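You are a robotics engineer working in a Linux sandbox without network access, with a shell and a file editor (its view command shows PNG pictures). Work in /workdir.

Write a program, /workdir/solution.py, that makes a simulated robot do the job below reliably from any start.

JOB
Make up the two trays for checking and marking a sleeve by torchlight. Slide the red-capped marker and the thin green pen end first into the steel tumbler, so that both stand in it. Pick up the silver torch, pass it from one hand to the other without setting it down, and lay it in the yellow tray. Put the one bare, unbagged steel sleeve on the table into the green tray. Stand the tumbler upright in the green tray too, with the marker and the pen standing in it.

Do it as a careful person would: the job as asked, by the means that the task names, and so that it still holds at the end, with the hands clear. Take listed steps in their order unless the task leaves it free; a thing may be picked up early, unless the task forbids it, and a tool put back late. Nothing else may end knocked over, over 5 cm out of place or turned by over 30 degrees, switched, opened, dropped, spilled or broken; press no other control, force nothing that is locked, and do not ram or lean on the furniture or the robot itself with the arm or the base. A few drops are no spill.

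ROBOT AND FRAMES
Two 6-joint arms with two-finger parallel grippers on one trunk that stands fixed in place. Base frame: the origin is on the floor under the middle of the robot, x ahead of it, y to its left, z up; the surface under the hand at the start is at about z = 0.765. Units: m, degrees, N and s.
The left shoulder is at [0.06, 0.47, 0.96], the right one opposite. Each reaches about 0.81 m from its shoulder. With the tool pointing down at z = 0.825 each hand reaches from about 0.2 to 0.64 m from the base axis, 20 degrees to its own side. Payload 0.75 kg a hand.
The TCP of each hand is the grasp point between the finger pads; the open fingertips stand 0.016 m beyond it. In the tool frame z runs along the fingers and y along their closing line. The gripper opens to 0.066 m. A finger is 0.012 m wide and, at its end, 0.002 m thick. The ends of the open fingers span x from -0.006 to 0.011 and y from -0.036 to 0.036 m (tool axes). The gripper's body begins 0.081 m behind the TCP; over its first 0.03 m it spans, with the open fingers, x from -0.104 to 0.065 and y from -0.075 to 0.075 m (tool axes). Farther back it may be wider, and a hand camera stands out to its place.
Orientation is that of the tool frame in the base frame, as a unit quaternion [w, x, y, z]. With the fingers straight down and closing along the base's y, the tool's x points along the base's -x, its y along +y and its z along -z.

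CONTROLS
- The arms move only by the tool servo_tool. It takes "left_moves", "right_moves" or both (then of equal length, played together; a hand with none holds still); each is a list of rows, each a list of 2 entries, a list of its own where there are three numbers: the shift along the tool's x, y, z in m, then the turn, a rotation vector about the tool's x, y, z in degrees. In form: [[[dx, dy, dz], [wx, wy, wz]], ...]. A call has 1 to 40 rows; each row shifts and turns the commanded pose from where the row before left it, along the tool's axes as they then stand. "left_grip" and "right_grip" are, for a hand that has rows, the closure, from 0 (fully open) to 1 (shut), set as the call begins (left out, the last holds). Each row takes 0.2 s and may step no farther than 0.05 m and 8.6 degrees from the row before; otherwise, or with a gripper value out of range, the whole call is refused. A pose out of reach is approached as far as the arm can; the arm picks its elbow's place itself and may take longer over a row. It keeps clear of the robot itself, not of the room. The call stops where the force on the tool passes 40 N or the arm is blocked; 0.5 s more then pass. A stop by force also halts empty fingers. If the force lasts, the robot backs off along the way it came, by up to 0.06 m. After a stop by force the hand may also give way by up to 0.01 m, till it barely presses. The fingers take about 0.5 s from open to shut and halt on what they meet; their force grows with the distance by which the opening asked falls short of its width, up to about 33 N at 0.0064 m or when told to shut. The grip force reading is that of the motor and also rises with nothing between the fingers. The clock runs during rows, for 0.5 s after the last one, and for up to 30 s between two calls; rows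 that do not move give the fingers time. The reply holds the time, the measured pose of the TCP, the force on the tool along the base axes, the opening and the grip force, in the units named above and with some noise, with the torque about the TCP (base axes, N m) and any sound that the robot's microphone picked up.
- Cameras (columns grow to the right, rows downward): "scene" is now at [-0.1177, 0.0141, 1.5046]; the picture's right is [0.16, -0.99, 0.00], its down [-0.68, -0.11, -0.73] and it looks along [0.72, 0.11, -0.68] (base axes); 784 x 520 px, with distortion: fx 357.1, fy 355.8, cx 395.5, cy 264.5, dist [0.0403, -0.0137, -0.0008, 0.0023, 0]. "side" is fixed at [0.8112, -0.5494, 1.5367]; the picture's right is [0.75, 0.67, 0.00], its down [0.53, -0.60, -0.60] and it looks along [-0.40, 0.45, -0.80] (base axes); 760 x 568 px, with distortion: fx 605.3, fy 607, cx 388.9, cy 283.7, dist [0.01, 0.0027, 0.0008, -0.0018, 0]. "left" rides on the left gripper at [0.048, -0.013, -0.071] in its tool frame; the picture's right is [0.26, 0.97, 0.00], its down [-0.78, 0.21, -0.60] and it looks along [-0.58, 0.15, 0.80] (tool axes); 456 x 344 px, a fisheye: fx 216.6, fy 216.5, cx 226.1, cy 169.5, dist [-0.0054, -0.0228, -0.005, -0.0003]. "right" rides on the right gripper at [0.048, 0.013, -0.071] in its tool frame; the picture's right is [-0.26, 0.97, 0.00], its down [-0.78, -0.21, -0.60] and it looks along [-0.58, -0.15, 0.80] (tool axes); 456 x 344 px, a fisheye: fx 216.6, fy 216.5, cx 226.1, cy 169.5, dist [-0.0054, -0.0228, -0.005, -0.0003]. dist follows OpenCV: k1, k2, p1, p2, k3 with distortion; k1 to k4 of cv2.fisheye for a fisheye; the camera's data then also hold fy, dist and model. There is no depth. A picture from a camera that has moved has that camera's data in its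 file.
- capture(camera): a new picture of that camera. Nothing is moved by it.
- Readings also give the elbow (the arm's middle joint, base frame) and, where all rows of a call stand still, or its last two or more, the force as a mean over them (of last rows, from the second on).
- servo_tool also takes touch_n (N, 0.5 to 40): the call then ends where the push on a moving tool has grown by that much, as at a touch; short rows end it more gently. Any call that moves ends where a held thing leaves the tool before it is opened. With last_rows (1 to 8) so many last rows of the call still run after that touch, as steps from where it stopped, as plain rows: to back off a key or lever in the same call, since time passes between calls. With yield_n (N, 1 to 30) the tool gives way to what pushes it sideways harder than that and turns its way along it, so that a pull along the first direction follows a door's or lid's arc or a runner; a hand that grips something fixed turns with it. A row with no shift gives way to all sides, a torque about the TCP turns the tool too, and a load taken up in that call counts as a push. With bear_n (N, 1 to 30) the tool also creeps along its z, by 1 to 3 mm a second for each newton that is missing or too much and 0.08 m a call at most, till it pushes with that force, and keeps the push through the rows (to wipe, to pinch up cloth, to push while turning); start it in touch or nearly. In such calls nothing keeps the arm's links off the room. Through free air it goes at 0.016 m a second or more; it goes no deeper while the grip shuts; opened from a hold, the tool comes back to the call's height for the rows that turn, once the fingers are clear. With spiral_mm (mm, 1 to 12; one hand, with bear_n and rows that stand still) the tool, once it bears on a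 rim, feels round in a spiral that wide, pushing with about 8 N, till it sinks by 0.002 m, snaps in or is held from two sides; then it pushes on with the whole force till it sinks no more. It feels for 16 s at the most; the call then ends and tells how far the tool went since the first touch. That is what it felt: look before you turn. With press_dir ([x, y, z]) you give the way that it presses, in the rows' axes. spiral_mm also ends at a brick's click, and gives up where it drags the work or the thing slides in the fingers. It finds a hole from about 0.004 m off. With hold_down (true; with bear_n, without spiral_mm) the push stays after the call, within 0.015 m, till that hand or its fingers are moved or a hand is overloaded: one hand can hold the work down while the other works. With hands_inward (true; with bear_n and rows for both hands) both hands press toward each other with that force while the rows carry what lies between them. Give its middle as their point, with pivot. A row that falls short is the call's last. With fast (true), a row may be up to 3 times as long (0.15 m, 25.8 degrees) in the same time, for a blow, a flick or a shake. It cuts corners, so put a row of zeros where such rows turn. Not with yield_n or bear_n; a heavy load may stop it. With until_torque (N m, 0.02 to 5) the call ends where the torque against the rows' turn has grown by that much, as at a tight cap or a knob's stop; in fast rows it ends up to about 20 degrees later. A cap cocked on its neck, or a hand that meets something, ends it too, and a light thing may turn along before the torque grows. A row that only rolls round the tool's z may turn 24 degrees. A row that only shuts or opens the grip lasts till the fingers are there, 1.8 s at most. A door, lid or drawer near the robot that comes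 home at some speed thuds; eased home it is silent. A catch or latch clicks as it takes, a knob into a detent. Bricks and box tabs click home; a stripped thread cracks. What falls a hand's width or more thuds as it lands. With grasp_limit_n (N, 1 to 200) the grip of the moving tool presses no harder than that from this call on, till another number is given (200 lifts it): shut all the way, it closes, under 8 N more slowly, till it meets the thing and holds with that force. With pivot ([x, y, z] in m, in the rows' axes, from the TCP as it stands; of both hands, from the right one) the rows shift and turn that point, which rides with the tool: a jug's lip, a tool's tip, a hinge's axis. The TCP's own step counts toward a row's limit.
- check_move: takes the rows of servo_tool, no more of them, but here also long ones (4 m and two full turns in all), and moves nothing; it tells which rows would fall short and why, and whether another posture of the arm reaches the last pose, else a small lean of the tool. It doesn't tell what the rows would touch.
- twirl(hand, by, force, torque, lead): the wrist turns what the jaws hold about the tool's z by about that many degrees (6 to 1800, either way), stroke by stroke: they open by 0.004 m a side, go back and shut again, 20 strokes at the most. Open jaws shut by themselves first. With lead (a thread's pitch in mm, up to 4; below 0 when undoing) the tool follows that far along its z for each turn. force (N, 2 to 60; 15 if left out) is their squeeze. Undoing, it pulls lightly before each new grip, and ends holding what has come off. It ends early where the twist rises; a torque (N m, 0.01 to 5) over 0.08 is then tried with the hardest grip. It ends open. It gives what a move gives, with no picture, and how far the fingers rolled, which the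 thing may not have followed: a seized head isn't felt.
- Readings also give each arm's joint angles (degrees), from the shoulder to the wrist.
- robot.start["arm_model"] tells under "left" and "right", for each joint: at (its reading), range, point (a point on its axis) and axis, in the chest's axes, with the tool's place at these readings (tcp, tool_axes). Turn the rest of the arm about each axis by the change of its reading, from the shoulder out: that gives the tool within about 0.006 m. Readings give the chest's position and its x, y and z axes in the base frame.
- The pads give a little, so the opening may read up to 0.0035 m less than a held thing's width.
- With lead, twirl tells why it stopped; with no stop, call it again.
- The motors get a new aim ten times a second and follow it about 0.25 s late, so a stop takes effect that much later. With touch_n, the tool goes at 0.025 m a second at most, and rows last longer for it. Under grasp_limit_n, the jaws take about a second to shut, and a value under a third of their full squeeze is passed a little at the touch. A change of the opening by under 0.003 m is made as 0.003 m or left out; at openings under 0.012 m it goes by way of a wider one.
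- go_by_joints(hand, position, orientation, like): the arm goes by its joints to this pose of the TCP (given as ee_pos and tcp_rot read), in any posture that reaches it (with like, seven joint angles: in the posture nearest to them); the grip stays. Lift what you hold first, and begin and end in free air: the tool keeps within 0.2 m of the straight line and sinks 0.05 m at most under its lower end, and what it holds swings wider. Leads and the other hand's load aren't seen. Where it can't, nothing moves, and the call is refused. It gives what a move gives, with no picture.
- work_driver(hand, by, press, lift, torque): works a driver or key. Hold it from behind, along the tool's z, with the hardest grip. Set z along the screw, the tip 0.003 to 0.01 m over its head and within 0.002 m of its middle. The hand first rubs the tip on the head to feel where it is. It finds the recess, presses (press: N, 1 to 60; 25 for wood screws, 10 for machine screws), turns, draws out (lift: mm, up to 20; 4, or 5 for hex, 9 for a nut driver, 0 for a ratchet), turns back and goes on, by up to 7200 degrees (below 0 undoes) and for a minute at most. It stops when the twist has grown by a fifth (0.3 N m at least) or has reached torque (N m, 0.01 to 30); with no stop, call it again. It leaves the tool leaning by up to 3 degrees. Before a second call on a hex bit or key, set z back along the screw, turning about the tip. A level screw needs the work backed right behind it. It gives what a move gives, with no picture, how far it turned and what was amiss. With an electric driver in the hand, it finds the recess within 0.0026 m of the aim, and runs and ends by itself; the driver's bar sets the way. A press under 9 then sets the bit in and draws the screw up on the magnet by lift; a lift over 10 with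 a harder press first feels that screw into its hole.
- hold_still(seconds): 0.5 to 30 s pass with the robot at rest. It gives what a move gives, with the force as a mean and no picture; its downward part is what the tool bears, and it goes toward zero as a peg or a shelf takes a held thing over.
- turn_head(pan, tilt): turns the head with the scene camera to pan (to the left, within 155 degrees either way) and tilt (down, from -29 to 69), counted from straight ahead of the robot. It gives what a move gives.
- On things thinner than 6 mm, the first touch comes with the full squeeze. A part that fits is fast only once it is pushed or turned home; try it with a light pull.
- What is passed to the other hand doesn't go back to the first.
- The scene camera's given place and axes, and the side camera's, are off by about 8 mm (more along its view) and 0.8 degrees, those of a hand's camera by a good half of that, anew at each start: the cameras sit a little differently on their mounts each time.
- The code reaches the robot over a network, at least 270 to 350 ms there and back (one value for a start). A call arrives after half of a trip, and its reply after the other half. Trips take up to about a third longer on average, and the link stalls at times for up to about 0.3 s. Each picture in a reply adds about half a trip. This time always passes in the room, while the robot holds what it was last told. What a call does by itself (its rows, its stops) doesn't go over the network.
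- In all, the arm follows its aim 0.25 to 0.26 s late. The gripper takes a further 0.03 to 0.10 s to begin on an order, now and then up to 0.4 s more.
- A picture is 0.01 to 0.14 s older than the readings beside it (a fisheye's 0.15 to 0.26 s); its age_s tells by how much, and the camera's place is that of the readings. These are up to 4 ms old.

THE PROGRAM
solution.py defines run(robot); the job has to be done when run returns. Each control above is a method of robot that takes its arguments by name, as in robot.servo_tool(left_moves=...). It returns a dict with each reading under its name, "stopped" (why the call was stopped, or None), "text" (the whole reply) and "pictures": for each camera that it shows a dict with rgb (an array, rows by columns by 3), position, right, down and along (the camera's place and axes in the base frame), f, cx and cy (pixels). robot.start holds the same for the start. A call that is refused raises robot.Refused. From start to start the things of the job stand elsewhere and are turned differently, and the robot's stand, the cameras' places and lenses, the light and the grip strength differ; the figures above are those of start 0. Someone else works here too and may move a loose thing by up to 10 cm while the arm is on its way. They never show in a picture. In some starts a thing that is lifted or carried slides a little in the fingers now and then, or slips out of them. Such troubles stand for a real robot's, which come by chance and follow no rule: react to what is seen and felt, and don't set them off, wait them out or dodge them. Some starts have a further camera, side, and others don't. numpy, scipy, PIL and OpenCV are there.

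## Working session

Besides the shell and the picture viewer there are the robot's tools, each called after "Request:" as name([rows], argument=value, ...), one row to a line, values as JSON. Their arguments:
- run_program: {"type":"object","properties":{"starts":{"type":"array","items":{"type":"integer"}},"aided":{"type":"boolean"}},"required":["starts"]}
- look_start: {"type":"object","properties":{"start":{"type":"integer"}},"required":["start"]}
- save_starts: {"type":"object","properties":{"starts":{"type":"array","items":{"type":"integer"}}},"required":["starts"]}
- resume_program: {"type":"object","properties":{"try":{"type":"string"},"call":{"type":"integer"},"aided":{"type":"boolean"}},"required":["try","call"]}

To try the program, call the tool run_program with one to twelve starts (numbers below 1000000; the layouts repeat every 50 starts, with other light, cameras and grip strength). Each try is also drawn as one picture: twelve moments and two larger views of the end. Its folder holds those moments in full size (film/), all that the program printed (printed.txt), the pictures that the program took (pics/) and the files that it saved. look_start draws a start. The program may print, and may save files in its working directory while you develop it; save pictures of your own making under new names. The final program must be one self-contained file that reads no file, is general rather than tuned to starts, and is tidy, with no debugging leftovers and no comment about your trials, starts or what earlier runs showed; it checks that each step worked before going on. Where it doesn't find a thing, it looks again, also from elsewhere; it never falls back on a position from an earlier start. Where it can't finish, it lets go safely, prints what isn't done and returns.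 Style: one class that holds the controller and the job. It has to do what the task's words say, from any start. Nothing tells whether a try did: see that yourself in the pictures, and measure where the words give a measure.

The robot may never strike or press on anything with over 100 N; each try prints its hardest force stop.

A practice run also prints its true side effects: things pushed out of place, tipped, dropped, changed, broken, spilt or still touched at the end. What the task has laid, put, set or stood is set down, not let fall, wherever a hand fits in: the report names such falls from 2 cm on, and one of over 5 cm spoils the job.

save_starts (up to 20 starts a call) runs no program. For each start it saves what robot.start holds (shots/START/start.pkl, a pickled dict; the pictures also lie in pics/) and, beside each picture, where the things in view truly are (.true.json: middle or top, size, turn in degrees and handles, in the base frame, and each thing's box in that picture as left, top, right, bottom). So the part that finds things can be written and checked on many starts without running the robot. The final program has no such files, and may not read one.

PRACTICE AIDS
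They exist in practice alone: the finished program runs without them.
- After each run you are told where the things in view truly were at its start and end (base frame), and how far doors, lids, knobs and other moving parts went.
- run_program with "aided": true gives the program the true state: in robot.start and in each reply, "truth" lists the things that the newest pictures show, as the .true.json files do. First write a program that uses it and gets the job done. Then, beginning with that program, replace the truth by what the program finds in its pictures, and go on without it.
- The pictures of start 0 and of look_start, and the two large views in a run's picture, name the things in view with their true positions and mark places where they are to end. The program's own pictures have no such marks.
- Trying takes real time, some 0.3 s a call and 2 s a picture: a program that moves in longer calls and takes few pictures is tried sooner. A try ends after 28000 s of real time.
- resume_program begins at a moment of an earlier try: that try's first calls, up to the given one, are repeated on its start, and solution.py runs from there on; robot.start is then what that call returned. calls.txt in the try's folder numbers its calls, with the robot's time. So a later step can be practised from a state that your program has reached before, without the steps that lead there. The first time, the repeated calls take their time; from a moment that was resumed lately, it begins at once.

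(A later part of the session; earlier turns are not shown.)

```bash
cd /workdir && cat src/c_vision.py
```

```text
# ------------------------------------------------------------------ vision

def camera_pose(picture):
    return pose(picture["position"], np.array([picture["right"], picture["down"], picture["along"]]).T)


def pixels(lens, points):
    """Pixel places of points in the camera's frame; far outside if it cannot see them."""
    x, y, z = np.moveaxis(points, -1, 0)
    k = lens["dist"]
    if lens["model"] == "fisheye":
        aside = np.hypot(x, y) + 1e-12
        angle = np.minimum(np.arctan2(aside, z), 1.4)
        a2 = angle * angle
        scale = angle * (1 + a2 * (k[0] + a2 * (k[1] + a2 * (k[2] + a2 * k[3])))) / aside
        x, y = x * scale, y * scale
    else:
        z = np.maximum(z, 0.55 * np.hypot(x, y))
        x, y = x / z, y / z
        r2 = x * x + y * y
        scale = 1 + r2 * (k[0] + r2 * (k[1] + r2 * k[4]))
        x, y = (x * scale + 2 * k[2] * x * y + k[3] * (r2 + 2 * x * x),
                y * scale + k[2] * (r2 + 2 * y * y) + 2 * k[3] * x * y)
    return np.stack([lens["f"] * x + lens["cx"], lens["fy"] * y + lens["cy"]], -1).astype(np.float32)


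def sample(image, places):
    """Interpolated values at pixel places (m, n, 2); zero outside the picture."""
    return cv2.remap(image, places, None, cv2.INTER_LINEAR)


def lens_mask(picture):
    """One where the picture is usable, else zero."""
    free = np.zeros(picture["rgb"].shape[:2], np.float32)
    free[3:-3, 3:-3] = 1
    if picture["model"] == "fisheye":
        rows, columns = np.indices(free.shape)
        free[np.hypot(columns - picture["cx"], rows - picture["cy"]) > picture["f"]] = 0
    return free


def analyse(picture):
    """A view: the picture with its tint channels and edge directions."""
    rgb = cv2.GaussianBlur(picture["rgb"].astype(np.float32), (0, 0), 0.7)
    grey = (rgb.max(2) > 70) & (rgb.max(2) < 235) & (rgb.min(2) > 0.6 * rgb.max(2))
    cast = np.median(rgb[grey] / rgb[grey].mean(1, keepdims=True), 0) if grey.any() else np.ones(3)
    rgb = rgb / cast.astype(np.float32)
    (r, g, b), top, tone = np.moveaxis(rgb, -1, 0), rgb.max(2) + 10, np.sqrt(rgb + 10)
    window = 51 if picture["model"] == "fisheye" else 25
    around = cv2.medianBlur(np.minimum(top, 255).astype(np.uint8), window)
    lightest = cv2.dilate(around, np.ones((window, window), np.uint8))
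    detail = tone - 0.8 * cv2.GaussianBlur(tone, (0, 0), 2.5)
    gx, gy = (cv2.Sobel(detail, cv2.CV_32F, dx, 1 - dx, scale=1 / 8) for dx in (1, 0))
    xx, yy, xy = (gx * gx).mean(2), (gy * gy).mean(2), (gx * gy).mean(2)
    floor = max(0.12, 2.5 * float(np.sqrt(np.percentile((xx + yy)[grey], 35))) if grey.any() else 0)
    field = np.dstack([xx - yy, 2 * xy]) / (xx + yy + floor ** 2)[..., None]
    tints = np.clip([(g - np.maximum(r, b)) / top / 0.24 - 0.2,
                     (np.minimum(r, g) - b) / top / 0.4 - 0.4,
                     (r - g - np.maximum(g - b, 0)) / top / 0.32 - 0.3,
                     (0.72 - top / lightest) / 0.25,
                     (rgb.min(2) + 10 - np.minimum(around, 225)) / 30 - 0.2,
                     (xx + yy) / (xx + yy + 4 * floor ** 2)], 0, 1).astype(np.float32)
    return Record(lens=picture, tone=tone, tints=tints, field=field, floor=floor, free=lens_mask(picture),
                  blurred={}, pose=camera_pose(picture))


def hide(view, points, margin=4):
    """Leave out the part of the view that the convex hull of these points covers."""
    local = carry(inverse(view.pose), points)
    local = local[unit(local)[:, 2] > 0.1]
    if len(local) > 2:
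        hull = cv2.convexHull(pixels(view.lens, local).round().astype(np.int32))
        cv2.fillConvexPoly(view.free, hull, 0)
        cv2.polylines(view.free, [hull], True, 0, 2 * margin)


def layers(view, blur):
    """Edge directions and tints, spread by that many pixels."""
    if blur not in view.blurred:
        field, tints = view.field, np.dstack(view.tints)
        if blur:
            field = cv2.GaussianBlur(field, (0, 0), blur) * (1 + 0.15 * blur)
            tints = cv2.GaussianBlur(tints, (0, 0), blur)
            tints[..., :BUSY - 1] = np.minimum(tints[..., :BUSY - 1] * (1 + 0.3 * blur), 1)
        view.blurred[blur] = field, tints
    return view.blurred[blur]


def agreement(view, form, poses, blur=0, partial=False):
    """How well the view shows the shape at each pose (1 at best), and what part of it is in view.
    A full score takes half of the outline in view, or a quarter if partial."""
    if len(poses) > 1500:
        parts = [agreement(view, form, poses[k:k + 1500], blur, partial) for k in range(0, len(poses), 1500)]
        return tuple(np.concatenate(part) for part in zip(*parts))
    field, tints = layers(view, blur)
    local = inverse(view.pose) @ poses
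    points, across, shown, _ = outline(form, inverse(local)[:, :3, 3])
    places = pixels(view.lens, carry(local, points))
    du, dv = np.moveaxis(unit(pixels(view.lens, carry(local, points + 0.001 * across)) - places), -1, 0)
    found = sample(field, places)
    weight = shown * sample(view.free, places)
    total = (weight * (found[..., 0] * (du * du - dv * dv) + found[..., 1] * 2 * du * dv)).sum(1)
    share = weight.sum(1) / np.maximum(shown.sum(1), 1)
    score = total / np.maximum(weight.sum(1), (0.25 if partial else 0.5) * shown.sum(1) + 1)
    if len(form.spots):
        places = pixels(view.lens, carry(local, form.spots[:, :3]))
        found, tint, weight = sample(tints, places), form.spots[:, 3].astype(int), form.spots[:, 4]
        value = np.where(tint == STEEL, found[..., :3].max(-1), found[:, np.arange(len(tint)), tint - 1])
        missing, weight = np.where(weight > 0, 1 - value, value), abs(weight) * sample(view.free, places)
        score = score - (weight * missing).sum(1) / np.maximum(weight.sum(1) / abs(form.spots[:, 4]).sum(), 0.3)
    return score, share


def pixel_size(view, point):
    return np.linalg.norm(point - view.pose[:3, 3]) / view.lens["f"]


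def marks(view, form, at):
    """The shape's edge marks that show at that pose: points (shape's frame), ways across
    (base axes), tints, and the size of a pixel at each."""
    points, across, shown, tint = outline(form, carry(inverse(at), view.pose[None, :3, 3]))
    points, across = points[shown], across[shown] @ at[:3, :3].T
    size = np.linalg.norm(carry(at, points) - view.pose[:3, 3], axis=1) / view.lens["f"]
    return points, across, tint[shown[0]], size


def leverage(points, across, at):
    """How far each mark moves across its edge for each part of a twist of the pose."""
    return np.hstack([across, np.cross(points @ at[:3, :3].T, across)])


def measure_edges(view, form, at, reach):
    """Look for each edge mark of the shape at that pose, up to reach pixels aside. Gives the
    marks that are found, the ways across, how far off they are seen, and their weights."""
    points, across, tint, size = marks(view, form, at)
    steps = np.arange(-reach - 2, reach + 2.1, 0.5)
    rails = carry(at, points)[:, None] + (size[:, None] * steps)[..., None] * across[:, None]
    places = pixels(view.lens, carry(inverse(view.pose), rails))
    tone, steps = sample(view.tone, places), steps[4:-4]
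    strength = np.linalg.norm(tone[:, 5:-3] - tone[:, 3:-5], axis=-1) / np.sqrt(3)
    colour = sample(layers(view, 0)[1], places)[np.arange(len(tint)), :, tint - 1]
    strength *= np.where(tint[:, None] == STEEL, 1, np.clip(2 * (colour[:, :-8] - colour[:, 8:]), 0, 1))
    peak = (strength * np.exp(-0.7 * (steps / reach) ** 2)).argmax(1)
    inner = np.clip(peak, 1, len(steps) - 2)
    before, top, after = (strength[np.arange(len(peak)), inner + k] for k in (-1, 0, 1))
    offset = steps[inner] + 0.5 * np.clip((after - before) / np.maximum(2 * (2 * top - before - after), 1e-6), -1, 1)
    good = (peak == inner) & (top > 1.5 * view.floor) & (sample(view.free, places).min(1) > 0.9)
    weight = np.where(tint == STEEL, 0.6, 1.0) / size
    return points[good], across[good], (offset * size)[good], weight[good]


def fit(view, form, at, spread, partial=False):
    """The shape's pose in the view, near the expected one. spread: rows of twists, each of one
    standard deviation. Also gives what the picture says of the twist from the expected pose."""
    points, across, _, size = marks(view, form, at)
    effect = leverage(points, across, at) @ spread.T / size[:, None]
    power, mix = np.linalg.eigh(2 * effect.T @ effect / max(len(points), 1))
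    spread, reach = mix.T @ spread, np.sqrt(np.maximum(power, 1e-9))
    chance, kept, level, count = np.random.default_rng(0), np.zeros((1, len(spread))), 1.3 * reach.max(), 3000
    while True:
        steps = chance.normal(size=(count, len(spread))) * np.minimum(1.3, level / reach)
        tries = np.vstack([kept, kept[np.arange(count) % len(kept)] + steps])
        score, _ = agreement(view, form, twisted(at, tries @ spread), int(np.clip(level / 2, 0, 4)), partial)
        kept = tries[np.argsort(0.006 * (tries ** 2).sum(1) - score)[:12]]
        if level < 1:
            break
        level, count = min(level / 2, 6), 500

    amount = kept[0]
    for aside in (4, 3, 2.5):
        now = twisted(at, amount @ spread)
        points, across, offset, weight = measure_edges(view, form, now, aside)
        rows = leverage(points, across, now) * weight[:, None]
        wanted = offset * weight + rows @ (amount @ spread)
        for _ in range(4):
            trust = rows.T / (1 + (wanted - rows @ (amount @ spread)) ** 2)
            info, pull = trust @ rows, trust @ wanted
            amount = np.linalg.solve(spread @ info @ spread.T + np.eye(len(spread)), spread @ pull)
    now = twisted(at, amount @ spread)
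    score, share = agreement(view, form, np.stack([now, twisted(at, kept[0] @ spread)]), 0, partial)
    return Record(pose=now, score=score.mean(), share=share[0], info=info, pull=pull, strain=np.linalg.norm(amount))


def stripe_votes(view, name, poses):
    """For each pose of a pen and each of its stripes: the point, the pixel, and the vote of the view,
    by the length that it sees. A stripe should show its tint more than both its sides do."""
    z, tint, weight = STRIPES[name].T
    radius, tint = SHAPES[name].rest[2, 3], tint.astype(int)
    points = carry(poses, vec(0, 0, z))
    rays = points - view.pose[:3, 3]
    across = np.cross(rays, poses[:, None, :3, 2])
    length = np.linalg.norm(across, axis=-1) / (rays ** 2).sum(-1) * np.linalg.norm(rays.mean((0, 1)))
    light = np.log(view.tone.max(2))
    maps = cv2.GaussianBlur(np.dstack([*view.tints[:RED], -light / 0.3, light / 0.15]), (0, 0),
                            0.3 * radius / pixel_size(view, points.mean((0, 1))))
    places = [pixels(view.lens, carry(inverse(view.pose), points + side * radius * unit(across))) for side in (-2, 0, 2)]
    left, middle, right = (sample(maps, at)[:, np.arange(len(z)), tint - 1] for at in places)
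    ridge = np.clip(middle - np.maximum(left, right) - 0.3 * (tint == DARK), 0, 1)
    lacking = np.select([tint == BRIGHT, tint == DARK], [0.3, 1 - ridge], np.clip(1 - 2 * middle, 0, 1))
    return points, places[1], length * weight * (ridge - 0.5 * lacking * (weight > 0))


def promising(view, form, points):
    """Which of these points are in view and have the shape's cue near them."""
    tint, reach = form.cue
    plain = (view.tints[tint - 1] * view.free < 0.2).astype(np.uint8)
    local = carry(inverse(view.pose), points)
    places = pixels(view.lens, local)[None]
    aside = sample(cv2.distanceTransform(plain, cv2.DIST_L2, 3), places)[0]
    return (aside * np.linalg.norm(local, axis=1) / view.lens["f"] < reach) & (sample(lens_mask(view.lens), places)[0] > 0.5)


def search(view, form, poses, step, count=6):
    """The best fits, the best first, among poses of a resting thing on a grid of that step."""
    size = pixel_size(view, poses[:, :3, 3].mean(0))
    score, _ = agreement(view, form, poses, int(np.clip(round(step / size / 2), 1, 4)))
    spread = np.diag([step, step, 0.5 * size, 0, 0, 0.12 * (form.period > 0)])
    fits = []
    while len(fits) < count and score.max() > 0:
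        best = poses[score.argmax()]
        fits.append(fit(view, form, best, spread))
        near = np.linalg.norm(poses[:, :3, 3] - best[:3, 3], axis=1) < 2.5 * step
        score[near & (poses[:, :3, 2] @ best[:3, 2] > 0.8)] = -1
    return sorted(fits, key=lambda found: -found.score)
```

```bash
cd /workdir && cat src/d_arms.py
```

```text
# -------------------------------------------------------------------- arms
# Joints count as on the right arm. Costs are pure numbers: 0 is easy, 1 a little awkward.

AWKWARD, IMPOSSIBLE = 13.0, 30.0
SHOULDER = {"left": np.array([0.06, 0.47, 0.96]), "right": np.array([0.06, -0.47, 0.96])}
UPPER_ARM, ELBOW_OFFSET, FOREARM, TOOL = 0.3059, np.arctan2(0.06, 0.3), 0.3, 0.1997
LOWEST, HIGHEST = DEG * np.array([[-120, -95, 39, -170, 10, -170], [120, 69, 152, 170, 123, 170]])
LEEWAY = DEG * np.array([10, 8, 25, 25, 25, 25])
DOWN = np.diag([-1.0, 1.0, -1.0])
# Weight and friction leave each joint this far beyond its command, after it rose or fell.
LAG_RISING, LAG_FALLING = DEG * np.array([[-0.13, 0.35, -0.05, -0.15, -0.15, -0.2], [0.13, 2.3, 0.7, 0.18, 0.3, 0.2]])

WIDEST, PAD_X, TIP_Z = 0.066, 0.003, 0.016
# Sections of a finger: z, x from and to, y from and to beyond half the opening.
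FINGER = np.array([(-0.081, -0.027, 0.031, 0.006, 0.030), (-0.052, -0.026, 0.031, 0.006, 0.030),
                   (-0.040, -0.021, 0.020, 0.005, 0.027), (-0.014, -0.0115, 0.0145, 0.003, 0.015),
                   (TIP_Z, -0.002, 0.009, 0.0, 0.003)])
FINGER_CORNERS = np.array([(np.interp(z, *FINGER[:, [0, x]].T), np.interp(z, *FINGER[:, [0, y]].T), z)
                           for z in TIP_Z - np.array([0, 6, 13, 21, 30, 39, 48, 56, 68, 82, 97]) / 1000
                           for x in (1, 2) for y in (3, 4)])
HAND_BODY = np.vstack([vec(*grid((-0.022, 0.022), np.linspace(-0.075, 0.075, 7), (-0.081, -0.113))),
                       vec(*grid((0.045, 0.067), (-0.024, 0, 0.024), (-0.067,))),
                       vec(*grid((-0.104, -0.08, -0.055), (-0.023, 0.023), (-0.087, -0.135))),
                       *(0.04 * circle(6) + z * UP for z in (-0.15, -0.2, -0.24))])


def other(hand):
    return HANDS[1 - HANDS.index(hand)]


def forward(hand, angles):
    """The tool's poses at these joint angles."""
    swing, lift, bend, roll, pitch, spin = np.moveaxis(angles, -1, 0)
    upper_arm, forearm = about_z(swing) @ about_y(lift + ELBOW_OFFSET), about_z(swing) @ about_y(lift + bend)
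    axes = forearm @ about_z(roll) @ about_y(pitch) @ about_z(spin)
    return pose(SHOULDER[hand] + UPPER_ARM * upper_arm[..., 2] + FOREARM * forearm[..., 2] + TOOL * axes[..., 2], axes)


def joints(hand, poses):
    """Joint angles for poses of the tool, with the elbow up; out of reach, those of a stretched arm."""
    x, y, z = np.moveaxis(poses[..., :3, 3] - TOOL * poses[..., :3, 2] - SHOULDER[hand], -1, 0)
    span = np.clip(np.sqrt(x * x + y * y + z * z), 0.05, UPPER_ARM + FOREARM - 1e-4)
    swing, slope = np.arctan2(y, x), np.arctan2(np.hypot(x, y), z)
    lift = slope - np.arccos((UPPER_ARM ** 2 + span ** 2 - FOREARM ** 2) / (2 * UPPER_ARM * span)) - ELBOW_OFFSET
    fall = slope + np.arccos((FOREARM ** 2 + span ** 2 - UPPER_ARM ** 2) / (2 * FOREARM * span))
    wrist = about_y(-fall) @ about_z(-swing) @ poses[..., :3, :3]
    return np.stack([swing, lift, fall - lift, np.arctan2(wrist[..., 1, 2], wrist[..., 0, 2]),
                     np.arccos(np.clip(wrist[..., 2, 2], -1, 1)), np.arctan2(wrist[..., 2, 1], -wrist[..., 2, 0])], -1)


def sway(hand, angles):
    """The tool's twist for a unit turn of each joint, one column a joint."""
    at, near = forward(hand, angles), forward(hand, angles + 1e-5 * np.eye(6))
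    return np.hstack([(near - at)[:, :3, 3], turn_of(near[:, :3, :3] @ at[:3, :3].T)]).T / 1e-5


def joint_cost(angles):
    """The cost of being near the ends of the joints' ranges."""
    margin = np.minimum(angles - LOWEST, HIGHEST - angles) / LEEWAY
    return (2 * np.clip(1 - margin, 0, 3) ** 2 + 8 * np.clip(1 - 4 * margin, 0, 1) + IMPOSSIBLE * (margin < 0)).sum(-1)


def pinch_cost(room, margin):
    """The cost of passing with less room than the margin."""
    return 4 * np.clip(1 - room / margin, 0, 2) ** 2 + IMPOSSIBLE * (room < -0.003)


def finger_points(side, gap):
    return (FINGER_CORNERS + np.multiply.outer(gap, (0, 0.5, 0))[..., None, :]) * (1, side, 1)


def hand_points(gap):
    """Points on the hand, in the tool's frame, for each opening."""
    body = np.broadcast_to(HAND_BODY, np.shape(gap) + HAND_BODY.shape)
    return np.concatenate([finger_points(-1, gap), finger_points(1, gap), body], -2)


def backed(poses, by):
    """Poses of the tool drawn back along its fingers."""
    return shifted(poses, -by * poses[..., :3, 2])


def between(values, places, marks=None):
    """Rows interpolated at these places; the given rows stand at marks, or evenly from 0 to 1."""
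    marks = np.linspace(0, 1, len(values)) if marks is None else marks
    return np.stack([np.interp(places, marks, column) for column in values.T], -1)


def row_steps(poses):
    """The shifts and the turns (degrees) from each pose to the next, in its own axes."""
    steps = inverse(poses[:-1]) @ poses[1:]
    return steps[:, :3, 3], turn_of(steps[:, :3, :3]) / DEG


def cheapest(costs, dear_costs, batch=150, most=3000):
    """The index and total of the best option. dear_costs(indices) is asked only where it may matter."""
    order, best, total = np.argsort(costs)[:most], None, IMPOSSIBLE
    for first in range(0, len(order), batch):
        some = order[first:first + batch]
        some = some[costs[some] < total]
        if not len(some):
            break
        totals = costs[some] + dear_costs(some)
        if totals.min() < total:
            best, total = some[totals.argmin()], totals.min()
    return best, total


# ------------------------------------------------------------------ grasps
# A grasp is a pose of the tool in the thing's frame, with the opening before it and a cost.

def grasp_set(point, axes, depth, gap, cost):
    """Grasps that have the point on the pads' middle line, that deep behind the fingertips."""
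    poses = pose(point, axes) @ pose(vec(-PAD_X, 0, depth - TIP_Z), np.eye(3))
    return Record(poses=poses, gap=gap + 0 * cost, cost=cost)


def along_axis(place, facing, tilt, roll):
    """Tool axes and points for grasps across a lying thing, at a place on its axis."""
    axes = about_z(roll) @ about_y(-np.pi / 2) @ about_z(np.pi * (facing < 0)) @ about_y(tilt) @ DOWN
    return vec(0, 0, place), axes


def pen_grasps(name):
    """Near one end, with the fingertips at the table and the hand leaning away from the other end."""
    end, side, tilt, spare = grid((-1, 1), (-1, 1), DEG * np.array([0, 10, 18, 26]), (0.012, 0.018, 0.026))
    radius, length = SHAPES[name].rest[2, 3], SHAPES[name].walls[-1, 0]
    depth = (min(radius + 0.001, 0.008) - 0.0055 * np.sin(tilt)) / np.cos(tilt)
    cost = 0.4 * abs(tilt - 18 * DEG) / (10 * DEG) + 30 * (0.026 - spare) + 0.5 * (side < 0)
    return grasp_set(*along_axis(end * (length - 0.024), end * side, tilt * side, 0), depth, 2 * radius + spare, cost)


def torch_grasps(place, rolls):
    facing, tilt, roll, gap = grid((-1, 1), DEG * np.array([-38, -27, -14, 0, 14, 27, 38]), DEG * np.array(rolls),
                                   (0.040, 0.052))
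    depth = (0.015 - 0.0055 * abs(np.sin(tilt))) / np.cos(tilt)
    return grasp_set(*along_axis(place, facing, tilt, roll), depth, gap, 3 * tilt ** 2 + 2 * (abs(roll) - abs(roll).min()))


def wall_grasps(radius, height, depth, taper, gap):
    """One finger inside and one outside the wall, whose top is at that radius and height."""
    around, facing, tilt = grid(np.arange(24) * 15 * DEG, (-1, 1), DEG * np.array([-42, -33, -22, -10, 0, 10, 22, 33, 42]))
    frame = pose(0 * UP, about_z(around)) @ pose((0, radius, height), about_x(-taper))
    grasps = grasp_set(0 * UP, about_z(np.pi * (facing < 0)) @ about_y(tilt) @ DOWN, depth, gap, 4 * tilt ** 2)
    grasps.poses = frame @ grasps.poses
    return grasps


GRASPS = {"marker": pen_grasps("marker"), "pen": pen_grasps("pen"), "torch": torch_grasps(0.011, (-10, 0, 10)),
          "sleeve": wall_grasps(0.027, 0.035, 0.024, 0.0, 0.034),
          "tumbler": wall_grasps(0.0345, TUMBLER_HEIGHT, 0.022, 6 * DEG, 0.026)}
GRIP_WIDTHS = {"marker": (0.011, 0.024), "pen": (0.003, 0.016), "torch": (0.022, 0.034),
               "sleeve": (0.002, 0.022), "tumbler": (0.0012, 0.009)}
TAKE_OVER = torch_grasps(-0.026, (-130, -112, 112, 130))


def in_tumbler(name, foot, towards, lean, end):
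    """Poses of a pen in the tumbler's frame: its lower end at foot, leaning towards that
    bearing, with its own z up (end 1) or down (end -1)."""
    axes = about_z(towards) @ about_y(lean)
    flip = np.where(np.reshape(end, (-1, 1, 1)) > 0, about_z(np.pi), about_y(np.pi))
    return pose(foot + TUMBLER_FLOOR * UP + SHAPES[name].walls[-1, 0] * axes[..., 2], axes @ flip)


def stances(name):
    """The ways in which a pen may stand in the tumbler."""
    radius = SHAPES[name].rest[2, 3]
    feet = (0.024 - radius) * np.vstack([0 * UP, circle(6) / 2, circle(12)])
    tops = (0.035 - radius) * np.vstack([0 * UP, circle(6) / 3, circle(14) * 2 / 3, circle(28)])
    foot, top, end = grid(np.arange(len(feet)), np.arange(len(tops)), (-1, 1))
    x, y, _ = (tops[top] - feet[foot]).T
    return in_tumbler(name, feet[foot], np.arctan2(y, x), np.arctan2(np.hypot(x, y), TUMBLER_HEIGHT - TUMBLER_FLOOR), end)


STANCES = {name: stances(name) for name in PENS}
```

```bash
cd /workdir && sed -n 1,420p src/e_job.py
```

```text
# --------------------------------------------------------------------- job

GOALS = {"marker": "tumbler", "pen": "tumbler", "torch": "yellow tray", "sleeve": "green tray", "tumbler": "green tray"}
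MIDDLE, ANYWHERE, OTHER_HAND = "middle of the table", "nearest free place", "other hand"
STEPS_A_THING, ROUNDS = 12, 3
PARKED = {hand: pose(SHOULDER[hand] + (0.22, 0, 0.10), DOWN) for hand in HANDS}
HEAD_VIEWS = ((0, 48), (-25, 52), (25, 52))
WORK_X, WORK_Y, STORE_X = (0.27, 0.76), (-0.8, 0.8), 0.67
PLATFORM_X, PLATFORM_Z = 0.18, 0.84
# Standard deviations of twists: the error of the head's camera; that of a hand at its usual place,
# which comes from offsets of the joints; the rest of it, which wanders with the posture.
HEAD_ERROR = np.r_[0.008, 0.008, 0.008, [1.0 * DEG] * 3]
HAND_ERROR = np.r_[0.0022, 0.0022, 0.0022, [2.8 * DEG] * 3]
HAND_DRIFT = np.r_[0.003, 0.003, 0.003, [0.7 * DEG] * 3]
MOUNT_ERROR = np.r_[0.0045, 0.0035, 0.0045, [0.4 * DEG] * 3]
MODEL_ERROR = np.r_[0.001, 0.001, 0.001, [1.2 * DEG] * 3]


class Setback(Exception):
    """A move or a step did not work; it may on another go."""


class Job:
    """The controller of both arms, what it knows of the table, and the steps of the job."""

    def __init__(self, robot):
        self.robot, self.reading = robot, robot.start
        self.lag = {hand: (LAG_RISING + LAG_FALLING) / 2 for hand in HANDS}
        self.mount, self.last_posture = {}, {hand: self.posture(hand) for hand in HANDS}
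        # The filter's state: the head's error twist, each arm's joint offsets and error twist,
        # and each thing's x, y and yaw.
        doubts = {"scene": np.diag(HEAD_ERROR), **dict.fromkeys(SHAPES, np.eye(3))}
        for hand in HANDS:
            usual = sway(hand, joints(hand, pose(SHOULDER[hand] + (0.43, 0, -0.01), DOWN)))
            doubts[hand] = block_diag(np.linalg.solve(usual, np.diag(HAND_ERROR)), np.diag(HAND_DRIFT))
        ends = np.cumsum([len(doubt) for doubt in doubts.values()])
        self.part = {name: np.arange(end - len(doubts[name]), end) for name, end in zip(doubts, ends)}
        self.state = np.zeros(ends[-1])
        self.cov = block_diag(*(doubt @ doubt.T for doubt in doubts.values()))
        self.resting = set()    # things whose place on the table or in a tray is known
        self.held = {}          # thing: its hand, its pose in the tool's frame, the opening that frees it, its goals
        self.standing = {}      # pen: its pose in the tumbler's frame
        self.evidence = {name: np.zeros(len(STANCES[name])) for name in PENS}
        self.blocked = {name: [] for name in GOALS}    # places on a thing where the fingers caught more than it
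        self.relayed = set()
        self.torch_taker = None

    # ------------------------------------------------------- what is where

    def read_pose(self, hand):
        w, *xyz = self.reading[f"{hand}_tcp_rot"]
        return pose(self.reading[f"{hand}_ee_pos"], Rotation.from_quat([*xyz, w]).as_matrix())

    def posture(self, hand):
        return joints(hand, self.read_pose(hand))

    def reached(self, hand, angles):
        """Where the tool truly is when the joints read these angles, as far as the errors are known."""
        offsets, twist = self.state[self.part[hand]].reshape(2, 6)
        return twisted(forward(hand, angles + offsets), twist)

    def angles(self, hand, poses):
        """The readings of the joints at which the tool truly has these poses."""
        offsets, twist = self.state[self.part[hand]].reshape(2, 6)
        return joints(hand, twisted(poses, -twist)) - offsets

    def tool(self, hand):
        return self.reached(hand, self.posture(hand))

    def opening(self, hand):
        return self.reading[f"{hand}_grip_width"]

    def load(self, hand):
        return next((name for name, hold in self.held.items() if hold.hand == hand), None)

    def known(self):
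        placed = {*self.resting, *self.held}
        return [name for name in SHAPES if name in placed or name in self.standing and "tumbler" in placed]

    def tray_under(self, point):
        return next((tray for tray in TRAYS if tray in self.resting
                     and (abs(carry(inverse(self.pose_of(tray)), point[None])[0, :2]) < TRAY_FOOT).all()), None)

    def pose_of(self, name):
        if name in self.held:
            return self.tool(self.held[name].hand) @ self.held[name].pose
        if name in self.standing:
            return self.pose_of("tumbler") @ self.standing[name]
        x, y, yaw = self.state[self.part[name]]
        raised = name not in TRAYS and self.tray_under(vec(x, y, TABLE)) is not None
        return resting(name, x, y, yaw, TABLE + TRAY_FLOOR * raised)

    def skin(self, name):
        """Points on a thing and on all that stands in it, in its own frame."""
        contents = [carry(at, SHAPES[pen].skin) for pen, at in self.standing.items() if name == "tumbler"]
        return np.vstack([SHAPES[name].skin, *contents])

    def note_resting(self, name, at, doubt):
        """Start a thing's place afresh, within doubt metres of that pose."""
        part, heading = self.part[name], at[:2, 2 if name in PENS + ("torch",) else 0]
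        self.state[part] = *at[:2, 3], np.arctan2(heading[1], heading[0])
        self.cov[part], self.cov[:, part] = 0, 0
        self.cov[part, part] = np.array([doubt, doubt, 10 * doubt]) ** 2
        self.resting.add(name)

    def is_in(self, name, goal):
        """Whether all of a thing that is lower than the rim of that tray or tumbler is inside it."""
        skin = carry(inverse(self.pose_of(goal)) @ self.pose_of(name), SHAPES[name].skin)
        low = skin[skin[:, 2] < SHAPES[goal].walls[-1, 0] - 0.01, :2]
        return bool(np.all(abs(low) < np.add(TRAY_RIM, 0.003) if goal in TRAYS else np.hypot(*low.T) < 0.042))

    def is_done(self, name):
        goal = GOALS[name]
        if name in PENS:
            return name in self.standing
        if not ({name, goal} <= self.resting and self.is_in(name, goal)):
            return False
        if name == "sleeve":
            leaves_room = abs((inverse(self.pose_of(goal)) @ self.pose_of(name))[0, 3]) > 0.02
            return leaves_room or self.is_done("tumbler")
        return name != "torch" or self.torch_taker is not None

    # ------------------------------------------------------------- looking

    def calibrate(self, hand):
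        """Find how the hand's camera sits on its mount from where it sees the open fingers."""
        view = analyse(self.robot.start["pictures"][hand])
        view.pose = inverse(self.read_pose(hand)) @ view.pose
        fingers = fit(view, OPEN_FINGERS, np.eye(4), np.diag(MOUNT_ERROR))
        self.mount[hand] = inverse(fingers.pose) @ view.pose if fingers.score > 0.6 else view.pose

    def drift(self, hand):
        """Forget as much of a hand's error twist as its arm has moved."""
        posture, part = self.posture(hand), self.part[hand][6:]
        kept = np.exp(-0.005 - np.linalg.norm((posture - self.last_posture[hand]) * (1, 1, 1, 0.5, 0.5, 0.3)) / 3)
        self.state[part] *= kept
        self.cov[part] *= kept
        self.cov[:, part] *= kept
        self.cov[part, part] += (1 - kept ** 2) * HAND_DRIFT ** 2
        self.last_posture[hand] = posture

    def aim(self, view):
        """Give the view its camera's pose, as far as the errors are known."""
        if view.camera in HANDS:
            view.pose = self.tool(view.camera) @ self.mount[view.camera]
        else:
            view.pose = twisted(camera_pose(view.lens), self.state[self.part["scene"]])

    def link(self, view, carrier, point):
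        """The twist of a point that rides with the head or a hand, for each change of the filter's state."""
        link, part = np.zeros((6, len(self.state))), self.part[carrier]
        link[:, part[-6:]] = np.eye(6)
        if carrier in HANDS:
            link[:, part[:6]] = sway(carrier, self.posture(carrier) + self.state[part[:6]])
        origin = self.tool(carrier) if carrier in HANDS else view.pose
        link[:3] += np.cross(link[3:].T, point - origin[:3, 3]).T
        return link

    def uncover(self, view, name):
        """Mark the part of the view in which neither hands nor nearer things hide this thing."""
        def away(thing):
            return np.linalg.norm(carry(self.pose_of(thing), SHAPES[thing].skin).mean(0) - view.pose[:3, 3])

        placed = [*self.resting, *self.held]
        view.free = view.clear.copy()
        for thing in placed:
            if thing not in (name, *TRAYS) and (name not in placed or away(thing) < away(name) + 0.1 * (name in TRAYS)):
                hide(view, carry(self.pose_of(thing), self.skin(thing) if thing in self.held else SHAPES[thing].skin))

    def take_view(self, camera):
        view = analyse(self.robot.capture(camera=camera)["pictures"][camera])
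        view.camera = camera
        for hand in HANDS:
            self.drift(hand)
        self.aim(view)
        for hand in HANDS:
            for side, sections in itertools.product((-1, 1), (np.s_[:32], np.s_[28:])):
                hide(view, carry(self.tool(hand), finger_points(side, self.opening(hand))[sections]))
            if hand != camera:
                hide(view, carry(self.tool(hand), HAND_BODY))
        view.clear = view.free
        return view

    def sight(self, view, name, leeway=1.0):
        """Fit a thing near its known place, at rest or in the other hand, and let the filter learn from it."""
        at, form, hold = self.pose_of(name), SHAPES[name], self.held.get(name)
        link = -self.link(view, view.camera, at[:3, 3])
        if hold:
            link += self.link(view, hold.hand, at[:3, 3])
        else:
            link[[0, 1, 5], self.part[name]] = 1
        depth = 0.012 * (at[:3, 3] - view.pose[:3, 3])
        doubt = link @ self.cov @ link.T + np.diag(((2.5 if hold else 1) * MODEL_ERROR) ** 2)
        doubt[:3, :3] += np.outer(depth, depth)
        found = fit(view, form, at, leeway * np.linalg.cholesky(doubt).T, partial=bool(hold))
        if found.score < form.sure or found.strain > 4.5:
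            return False
        gain = self.cov @ link.T @ np.linalg.inv(np.eye(6) + found.info @ doubt)
        self.state += gain @ found.pull
        self.cov -= gain @ found.info @ link @ self.cov
        self.cov = (self.cov + self.cov.T) / 2
        self.aim(view)
        return True

    def discover(self, view, name):
        """Search the table, as far as the view shows it well, or only around the thing's known place.
        Sleeves beyond STORE_X are stock."""
        self.uncover(view, name)
        form = SHAPES[name] if name == "tumbler" and self.standing else SHAPES[name].sought
        step = 0.008 + 0.004 * (name in TRAYS)
        x, y = grid(np.arange(WORK_X[0], STORE_X if name == "sleeve" else WORK_X[1], step), np.arange(*WORK_Y, step))
        points = vec(x, y, TABLE + 0.012)
        near = np.linalg.norm(points - view.pose[:3, 3], axis=1) < (0.42 if view.camera in HANDS else 1.3)
        if name in self.resting:
            near &= np.linalg.norm((points - self.pose_of(name)[:3, 3])[:, :2], axis=1) < 0.13
        near &= promising(view, form, points)
        if not near.any():
            return False
        yaws = np.arange(0, form.period, 12) * DEG if form.period else self.state[self.part[name][2:]]
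        place, yaw = grid(np.flatnonzero(near), yaws)
        fits = [found for found in search(view, form, resting(name, x[place], y[place], yaw), step)
                if found.share > 0.55 and found.score > SHAPES[name].sought.sure]
        if fits:
            self.standing.pop(name, None)
            self.note_resting(name, fits[0].pose, 0.02)
        return bool(fits) and self.sight(view, name, 0.1)

    def sight_held(self, view, name):
        """Fit a thing in the fingers. It may have slid or swung there; if by much, that has to show clearly."""
        form, at, tool = SHAPES[name], self.pose_of(name), self.tool(view.camera)
        for leeway, sure in ((1, form.sure), (3, form.sure + 0.15)):
            sizes = 0.005 * leeway, 0.001, 0.003 * leeway, 0.015, 0.08 * leeway, 0.015
            spread = np.kron(np.eye(2), tool[:3, :3].T) * np.reshape(sizes, (6, 1))
            spread[:, :3] += np.cross(spread[:, 3:], at[:3, 3] - tool[:3, 3])
            found = fit(view, form, at, spread, partial=True)
            if found.score > sure and found.strain < 4.5 and found.share > 0.6 * self.share(view, name):
                self.held[name].pose = inverse(tool) @ found.pose
                return True
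        return False

    def sight_standing(self, view, name):
        """Weigh the stances of a pen in the tumbler, by what shows above the rim and through the mouth.
        Gives whether the pen shows there."""
        tumbler = self.pose_of("tumbler")
        points, places, votes = stripe_votes(view, name, tumbler @ STANCES[name])
        points, eye = carry(inverse(tumbler), points), carry(inverse(tumbler), view.pose[None, :3, 3])[0]
        part = (TUMBLER_HEIGHT - points[..., 2:]) / np.maximum(eye[2] - points[..., 2:], 1e-3)
        shown = (part[..., 0] < 0) | (np.linalg.norm((points + part * (eye - points))[..., :2], axis=-1) < 0.033)
        view.free = view.clear.copy()
        if name == "pen" and "marker" in self.standing:
            hide(view, carry(self.pose_of("marker"), SHAPES["marker"].skin), 1)
        score = (votes * shown * sample(view.free, places)).sum(1)
        stands = score.max() > STANDS[name] * (0.6 if name in self.standing else 1)
        if stands or name in self.standing:
            self.evidence[name] = np.maximum(self.evidence[name] - self.evidence[name].max(), -2.5) + score
            upturned = STANCES[name][:, 2, 2] * self.standing.get(name, 0 * DOWN)[2, 2] < 0
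            self.standing[name] = STANCES[name][(self.evidence[name] - 4 * upturned).argmax()]
        self.last=score
        return stands

    def stir(self):
        """The pens in the tumbler may have been moved: earlier views count for little."""
        self.evidence = {name: 0.3 * evidence for name, evidence in self.evidence.items()}

    def look(self, camera, *wanted):
        """Take a picture and better the places of all that it shows. Gives the names of what is seen."""
        view, seen, missing = self.take_view(camera), set(), []
        for name, hold in self.held.items():
            self.uncover(view, name)
            if self.sight_held(view, name) if hold.hand == camera else name in wanted and self.sight(view, name):
                seen.add(name)
        for name in SHAPES:
            if name in self.resting:
                if name in wanted:
                    self.cov[self.part[name], self.part[name]] += np.array([0.003, 0.003, 0.03]) ** 2
                self.uncover(view, name)
                share = self.share(view, name)
                if share > 0.35 and self.sight(view, name):
                    seen.add(name)
                elif share > 0.8 or name in wanted:
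                    missing.append(name)
            elif name in wanted and name not in (*self.held, *PENS):
                missing.append(name)
        seen.update([name for name in missing if self.discover(view, name)])
        for name in PENS:
            if name not in (*self.resting, *self.held):
                stands = "tumbler" in seen and self.sight_standing(view, name)
                if name in wanted and self.discover(view, name) or stands:
                    seen.add(name)
        return seen

    def share(self, view, name):
        at = self.pose_of(name)
        if view.camera in HANDS and np.linalg.norm(at[:3, 3] - view.pose[:3, 3]) > 0.42:
            return 0
        return agreement(view, SHAPES[name], at[None])[1][0]

    def is_gone(self, hand, name):
        """Whether a thing that the hand's camera should see well is missing from its place."""
        view = self.take_view(hand)
        self.uncover(view, name)
        return self.share(view, name) > 0.5 and not self.sight(view, name)

    def inspect(self, hand, name, near, *also):
        """Look at a thing from a pose that differs from near no more than a good view needs, and
        from a second one if it or the things also wanted do not show. Gives the names of what is seen."""
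        steps = np.arange(-3, 4) * 0.04
        x, y, z, pitch = grid(steps, steps, steps[1:-1], DEG * np.array([-20, 0, 20, 40]))
        poses = shifted(near, vec(x, y, z)) @ pose(0 * UP, about_y(pitch))
        lens, load = self.robot.start["pictures"][hand], self.load(hand)
        blank = Record(lens=lens, pose=self.mount[hand], free=lens_mask(lens))
        for side in (-1, 1):
            hide(blank, finger_points(side, self.opening(hand)), 8)
        if load:
            hide(blank, carry(self.held[load].pose, self.skin(load)), 8)
        points = carry(inverse(poses @ self.mount[hand]) @ self.pose_of(name), self.skin(name))
        hidden = 1 - sample(blank.free, pixels(lens, points)).mean(1)
        far = np.maximum(np.linalg.norm(points.mean(1), axis=1) - 0.27, 0)
        arm = joint_cost(self.angles(hand, poses))
        costs = (8 * np.sqrt(x * x + y * y + z * z) + 1.2 * abs(pitch) + 6 * hidden + 10 * far
                 + 0.3 * arm + IMPOSSIBLE * (arm > IMPOSSIBLE))
        seen = set()
        for _ in range(2):
            best, _ = cheapest(costs, lambda some: self.passing_cost(hand, poses[some]), 40)
            if best is None or {name, *also} <= seen:
                break
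            self.travel(hand, poses[best])
            seen |= self.look(hand, name, *also)
            costs += 4 * (np.linalg.norm((poses - poses[best])[:, :3, 3], axis=1) < 0.07)
        return seen

    def overlook(self, name):
        """Look down on the place of a thing with the nearer hand. Gives the names of what is seen."""
        place = self.pose_of(name)[:3, 3]
        hand = "left" if place[1] > 0 else "right"
        x, y, _ = place - SHOULDER[hand]
        axes = about_z(np.arctan2(y, x))
        self.park(other(hand))
        near = pose(SHOULDER[hand] + axes @ (min(np.hypot(x, y) - 0.06, 0.46), 0, 0), axes @ DOWN)
        return self.inspect(hand, "tumbler" if name in self.standing else name, near, name)

    def look_round(self, names, pan, tilt):
        """Look with the head, past the parked hands. Gives the names of what is seen."""
        for hand in HANDS:
            self.park(hand)
        if np.abs(np.subtract(self.reading["head pan, tilt"], (pan, tilt))).max() > 1:
            self.reading = self.robot.turn_head(pan=pan, tilt=tilt)
            self.cov[self.part["scene"], self.part["scene"]] += (HEAD_ERROR / 2) ** 2
        return self.look("scene", *names)

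    def locate(self, *names):
        """See where these things are: with the head; with a hand where they were; then all over
        the table with the head and the hands. Gives the set of those that are not found."""
        lost = set(names) - self.look_round(names, *HEAD_VIEWS[0])
        for name in self.known():
            if name in lost:
                lost -= self.overlook(name)
        self.resting -= lost
        for pan, tilt in HEAD_VIEWS:
            if lost:
                lost -= self.look_round(lost, pan, tilt)
        for hand, swing in itertools.product(HANDS, (55, 25, -5)):
            if lost:
                self.park(other(hand))
                axes = about_z(swing * DEG * (1 if hand == "right" else -1))
                self.travel(hand, pose(SHOULDER[hand] + axes @ (0.38, 0, 0.05), axes @ DOWN))
                lost -= self.look(hand, *lost)
        return lost

    # -------------------------------------------------------------- moving

    def room(self, hand, points, skip):
        """The least distance from each set of points to the other hand and to the things not skipped."""
        room = np.full(points.shape[:-1], 0.05)
        low, high = points.reshape(-1, 3).min(0) - 0.16, points.reshape(-1, 3).max(0) + 0.16
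        for name in self.known():
            at = self.pose_of(name)
            if name not in skip and not (name in self.standing and "tumbler" in skip) \
                    and (low < at[:3, 3]).all() and (at[:3, 3] < high).all():
                room = np.minimum(room, distance(name, at, points) + 0.004 * (name in self.standing))
        partner = self.tool(other(hand))
        if (low - 0.1 < partner[:3, 3]).all() and (partner[:3, 3] < high + 0.1).all():
            tree = cKDTree(carry(partner, hand_points(self.opening(other(hand)))))
            room = np.minimum(room, tree.query(points, distance_upper_bound=0.06)[0] - 0.005)
        return room.min(-1)

    def hand_room(self, hand, poses, gap, skip=()):
        """The room around the hand at these poses; its fingertips may touch the table."""
        local = hand_points(gap)
        points = carry(poses, local)
        height = points[..., 2] - TABLE + np.maximum(0.013 - 0.6 * (TIP_Z - local[..., 2]), 0)
        platform = np.maximum(points[..., 0] - PLATFORM_X, points[..., 2] - PLATFORM_Z)
        return np.minimum(self.room(hand, points, skip), np.minimum(height, platform).min(-1))

    def passing_cost(self, hand, poses):
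        """The cost of bringing the hand, as it is and with its load, through these poses."""
        name = self.load(hand)
        room = self.hand_room(hand, poses, self.opening(hand), [name])
        if name:
            points = carry(poses @ self.held[name].pose, self.skin(name))
            room = np.minimum.reduce([room, self.room(hand, points, [name]), points[..., 2].min(-1) - TABLE])
        return pinch_cost(room, 0.03)

    def reach_cost(self, hand, stations):
        """The cost for the arm of passing each row of tool poses in turn."""
        angles = self.angles(hand, stations)
        return joint_cost(angles).max(-1) + 2 * (np.diff(angles, axis=-2)[..., 3:] ** 2).sum((-1, -2))

    def command(self, hand, aims, gap=None):
        """Send the rows that lead the commanded pose through these joint angles."""
        rows = np.stack(row_steps(forward(hand, aims)), 1).round(6).tolist()
        grip = {} if gap is None else {f"{hand}_grip": float(np.clip(1 - gap / WIDEST, 0, 1))}
        for first in range(0, len(rows), 40):
            try:
                self.reading = self.robot.servo_tool(**{f"{hand}_moves": rows[first:first + 40]}, **grip)
            except self.robot.Refused as refusal:
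                raise Setback(f"a move of the {hand} hand was refused: {refusal}") from refusal
            if self.reading["stopped"]:
```

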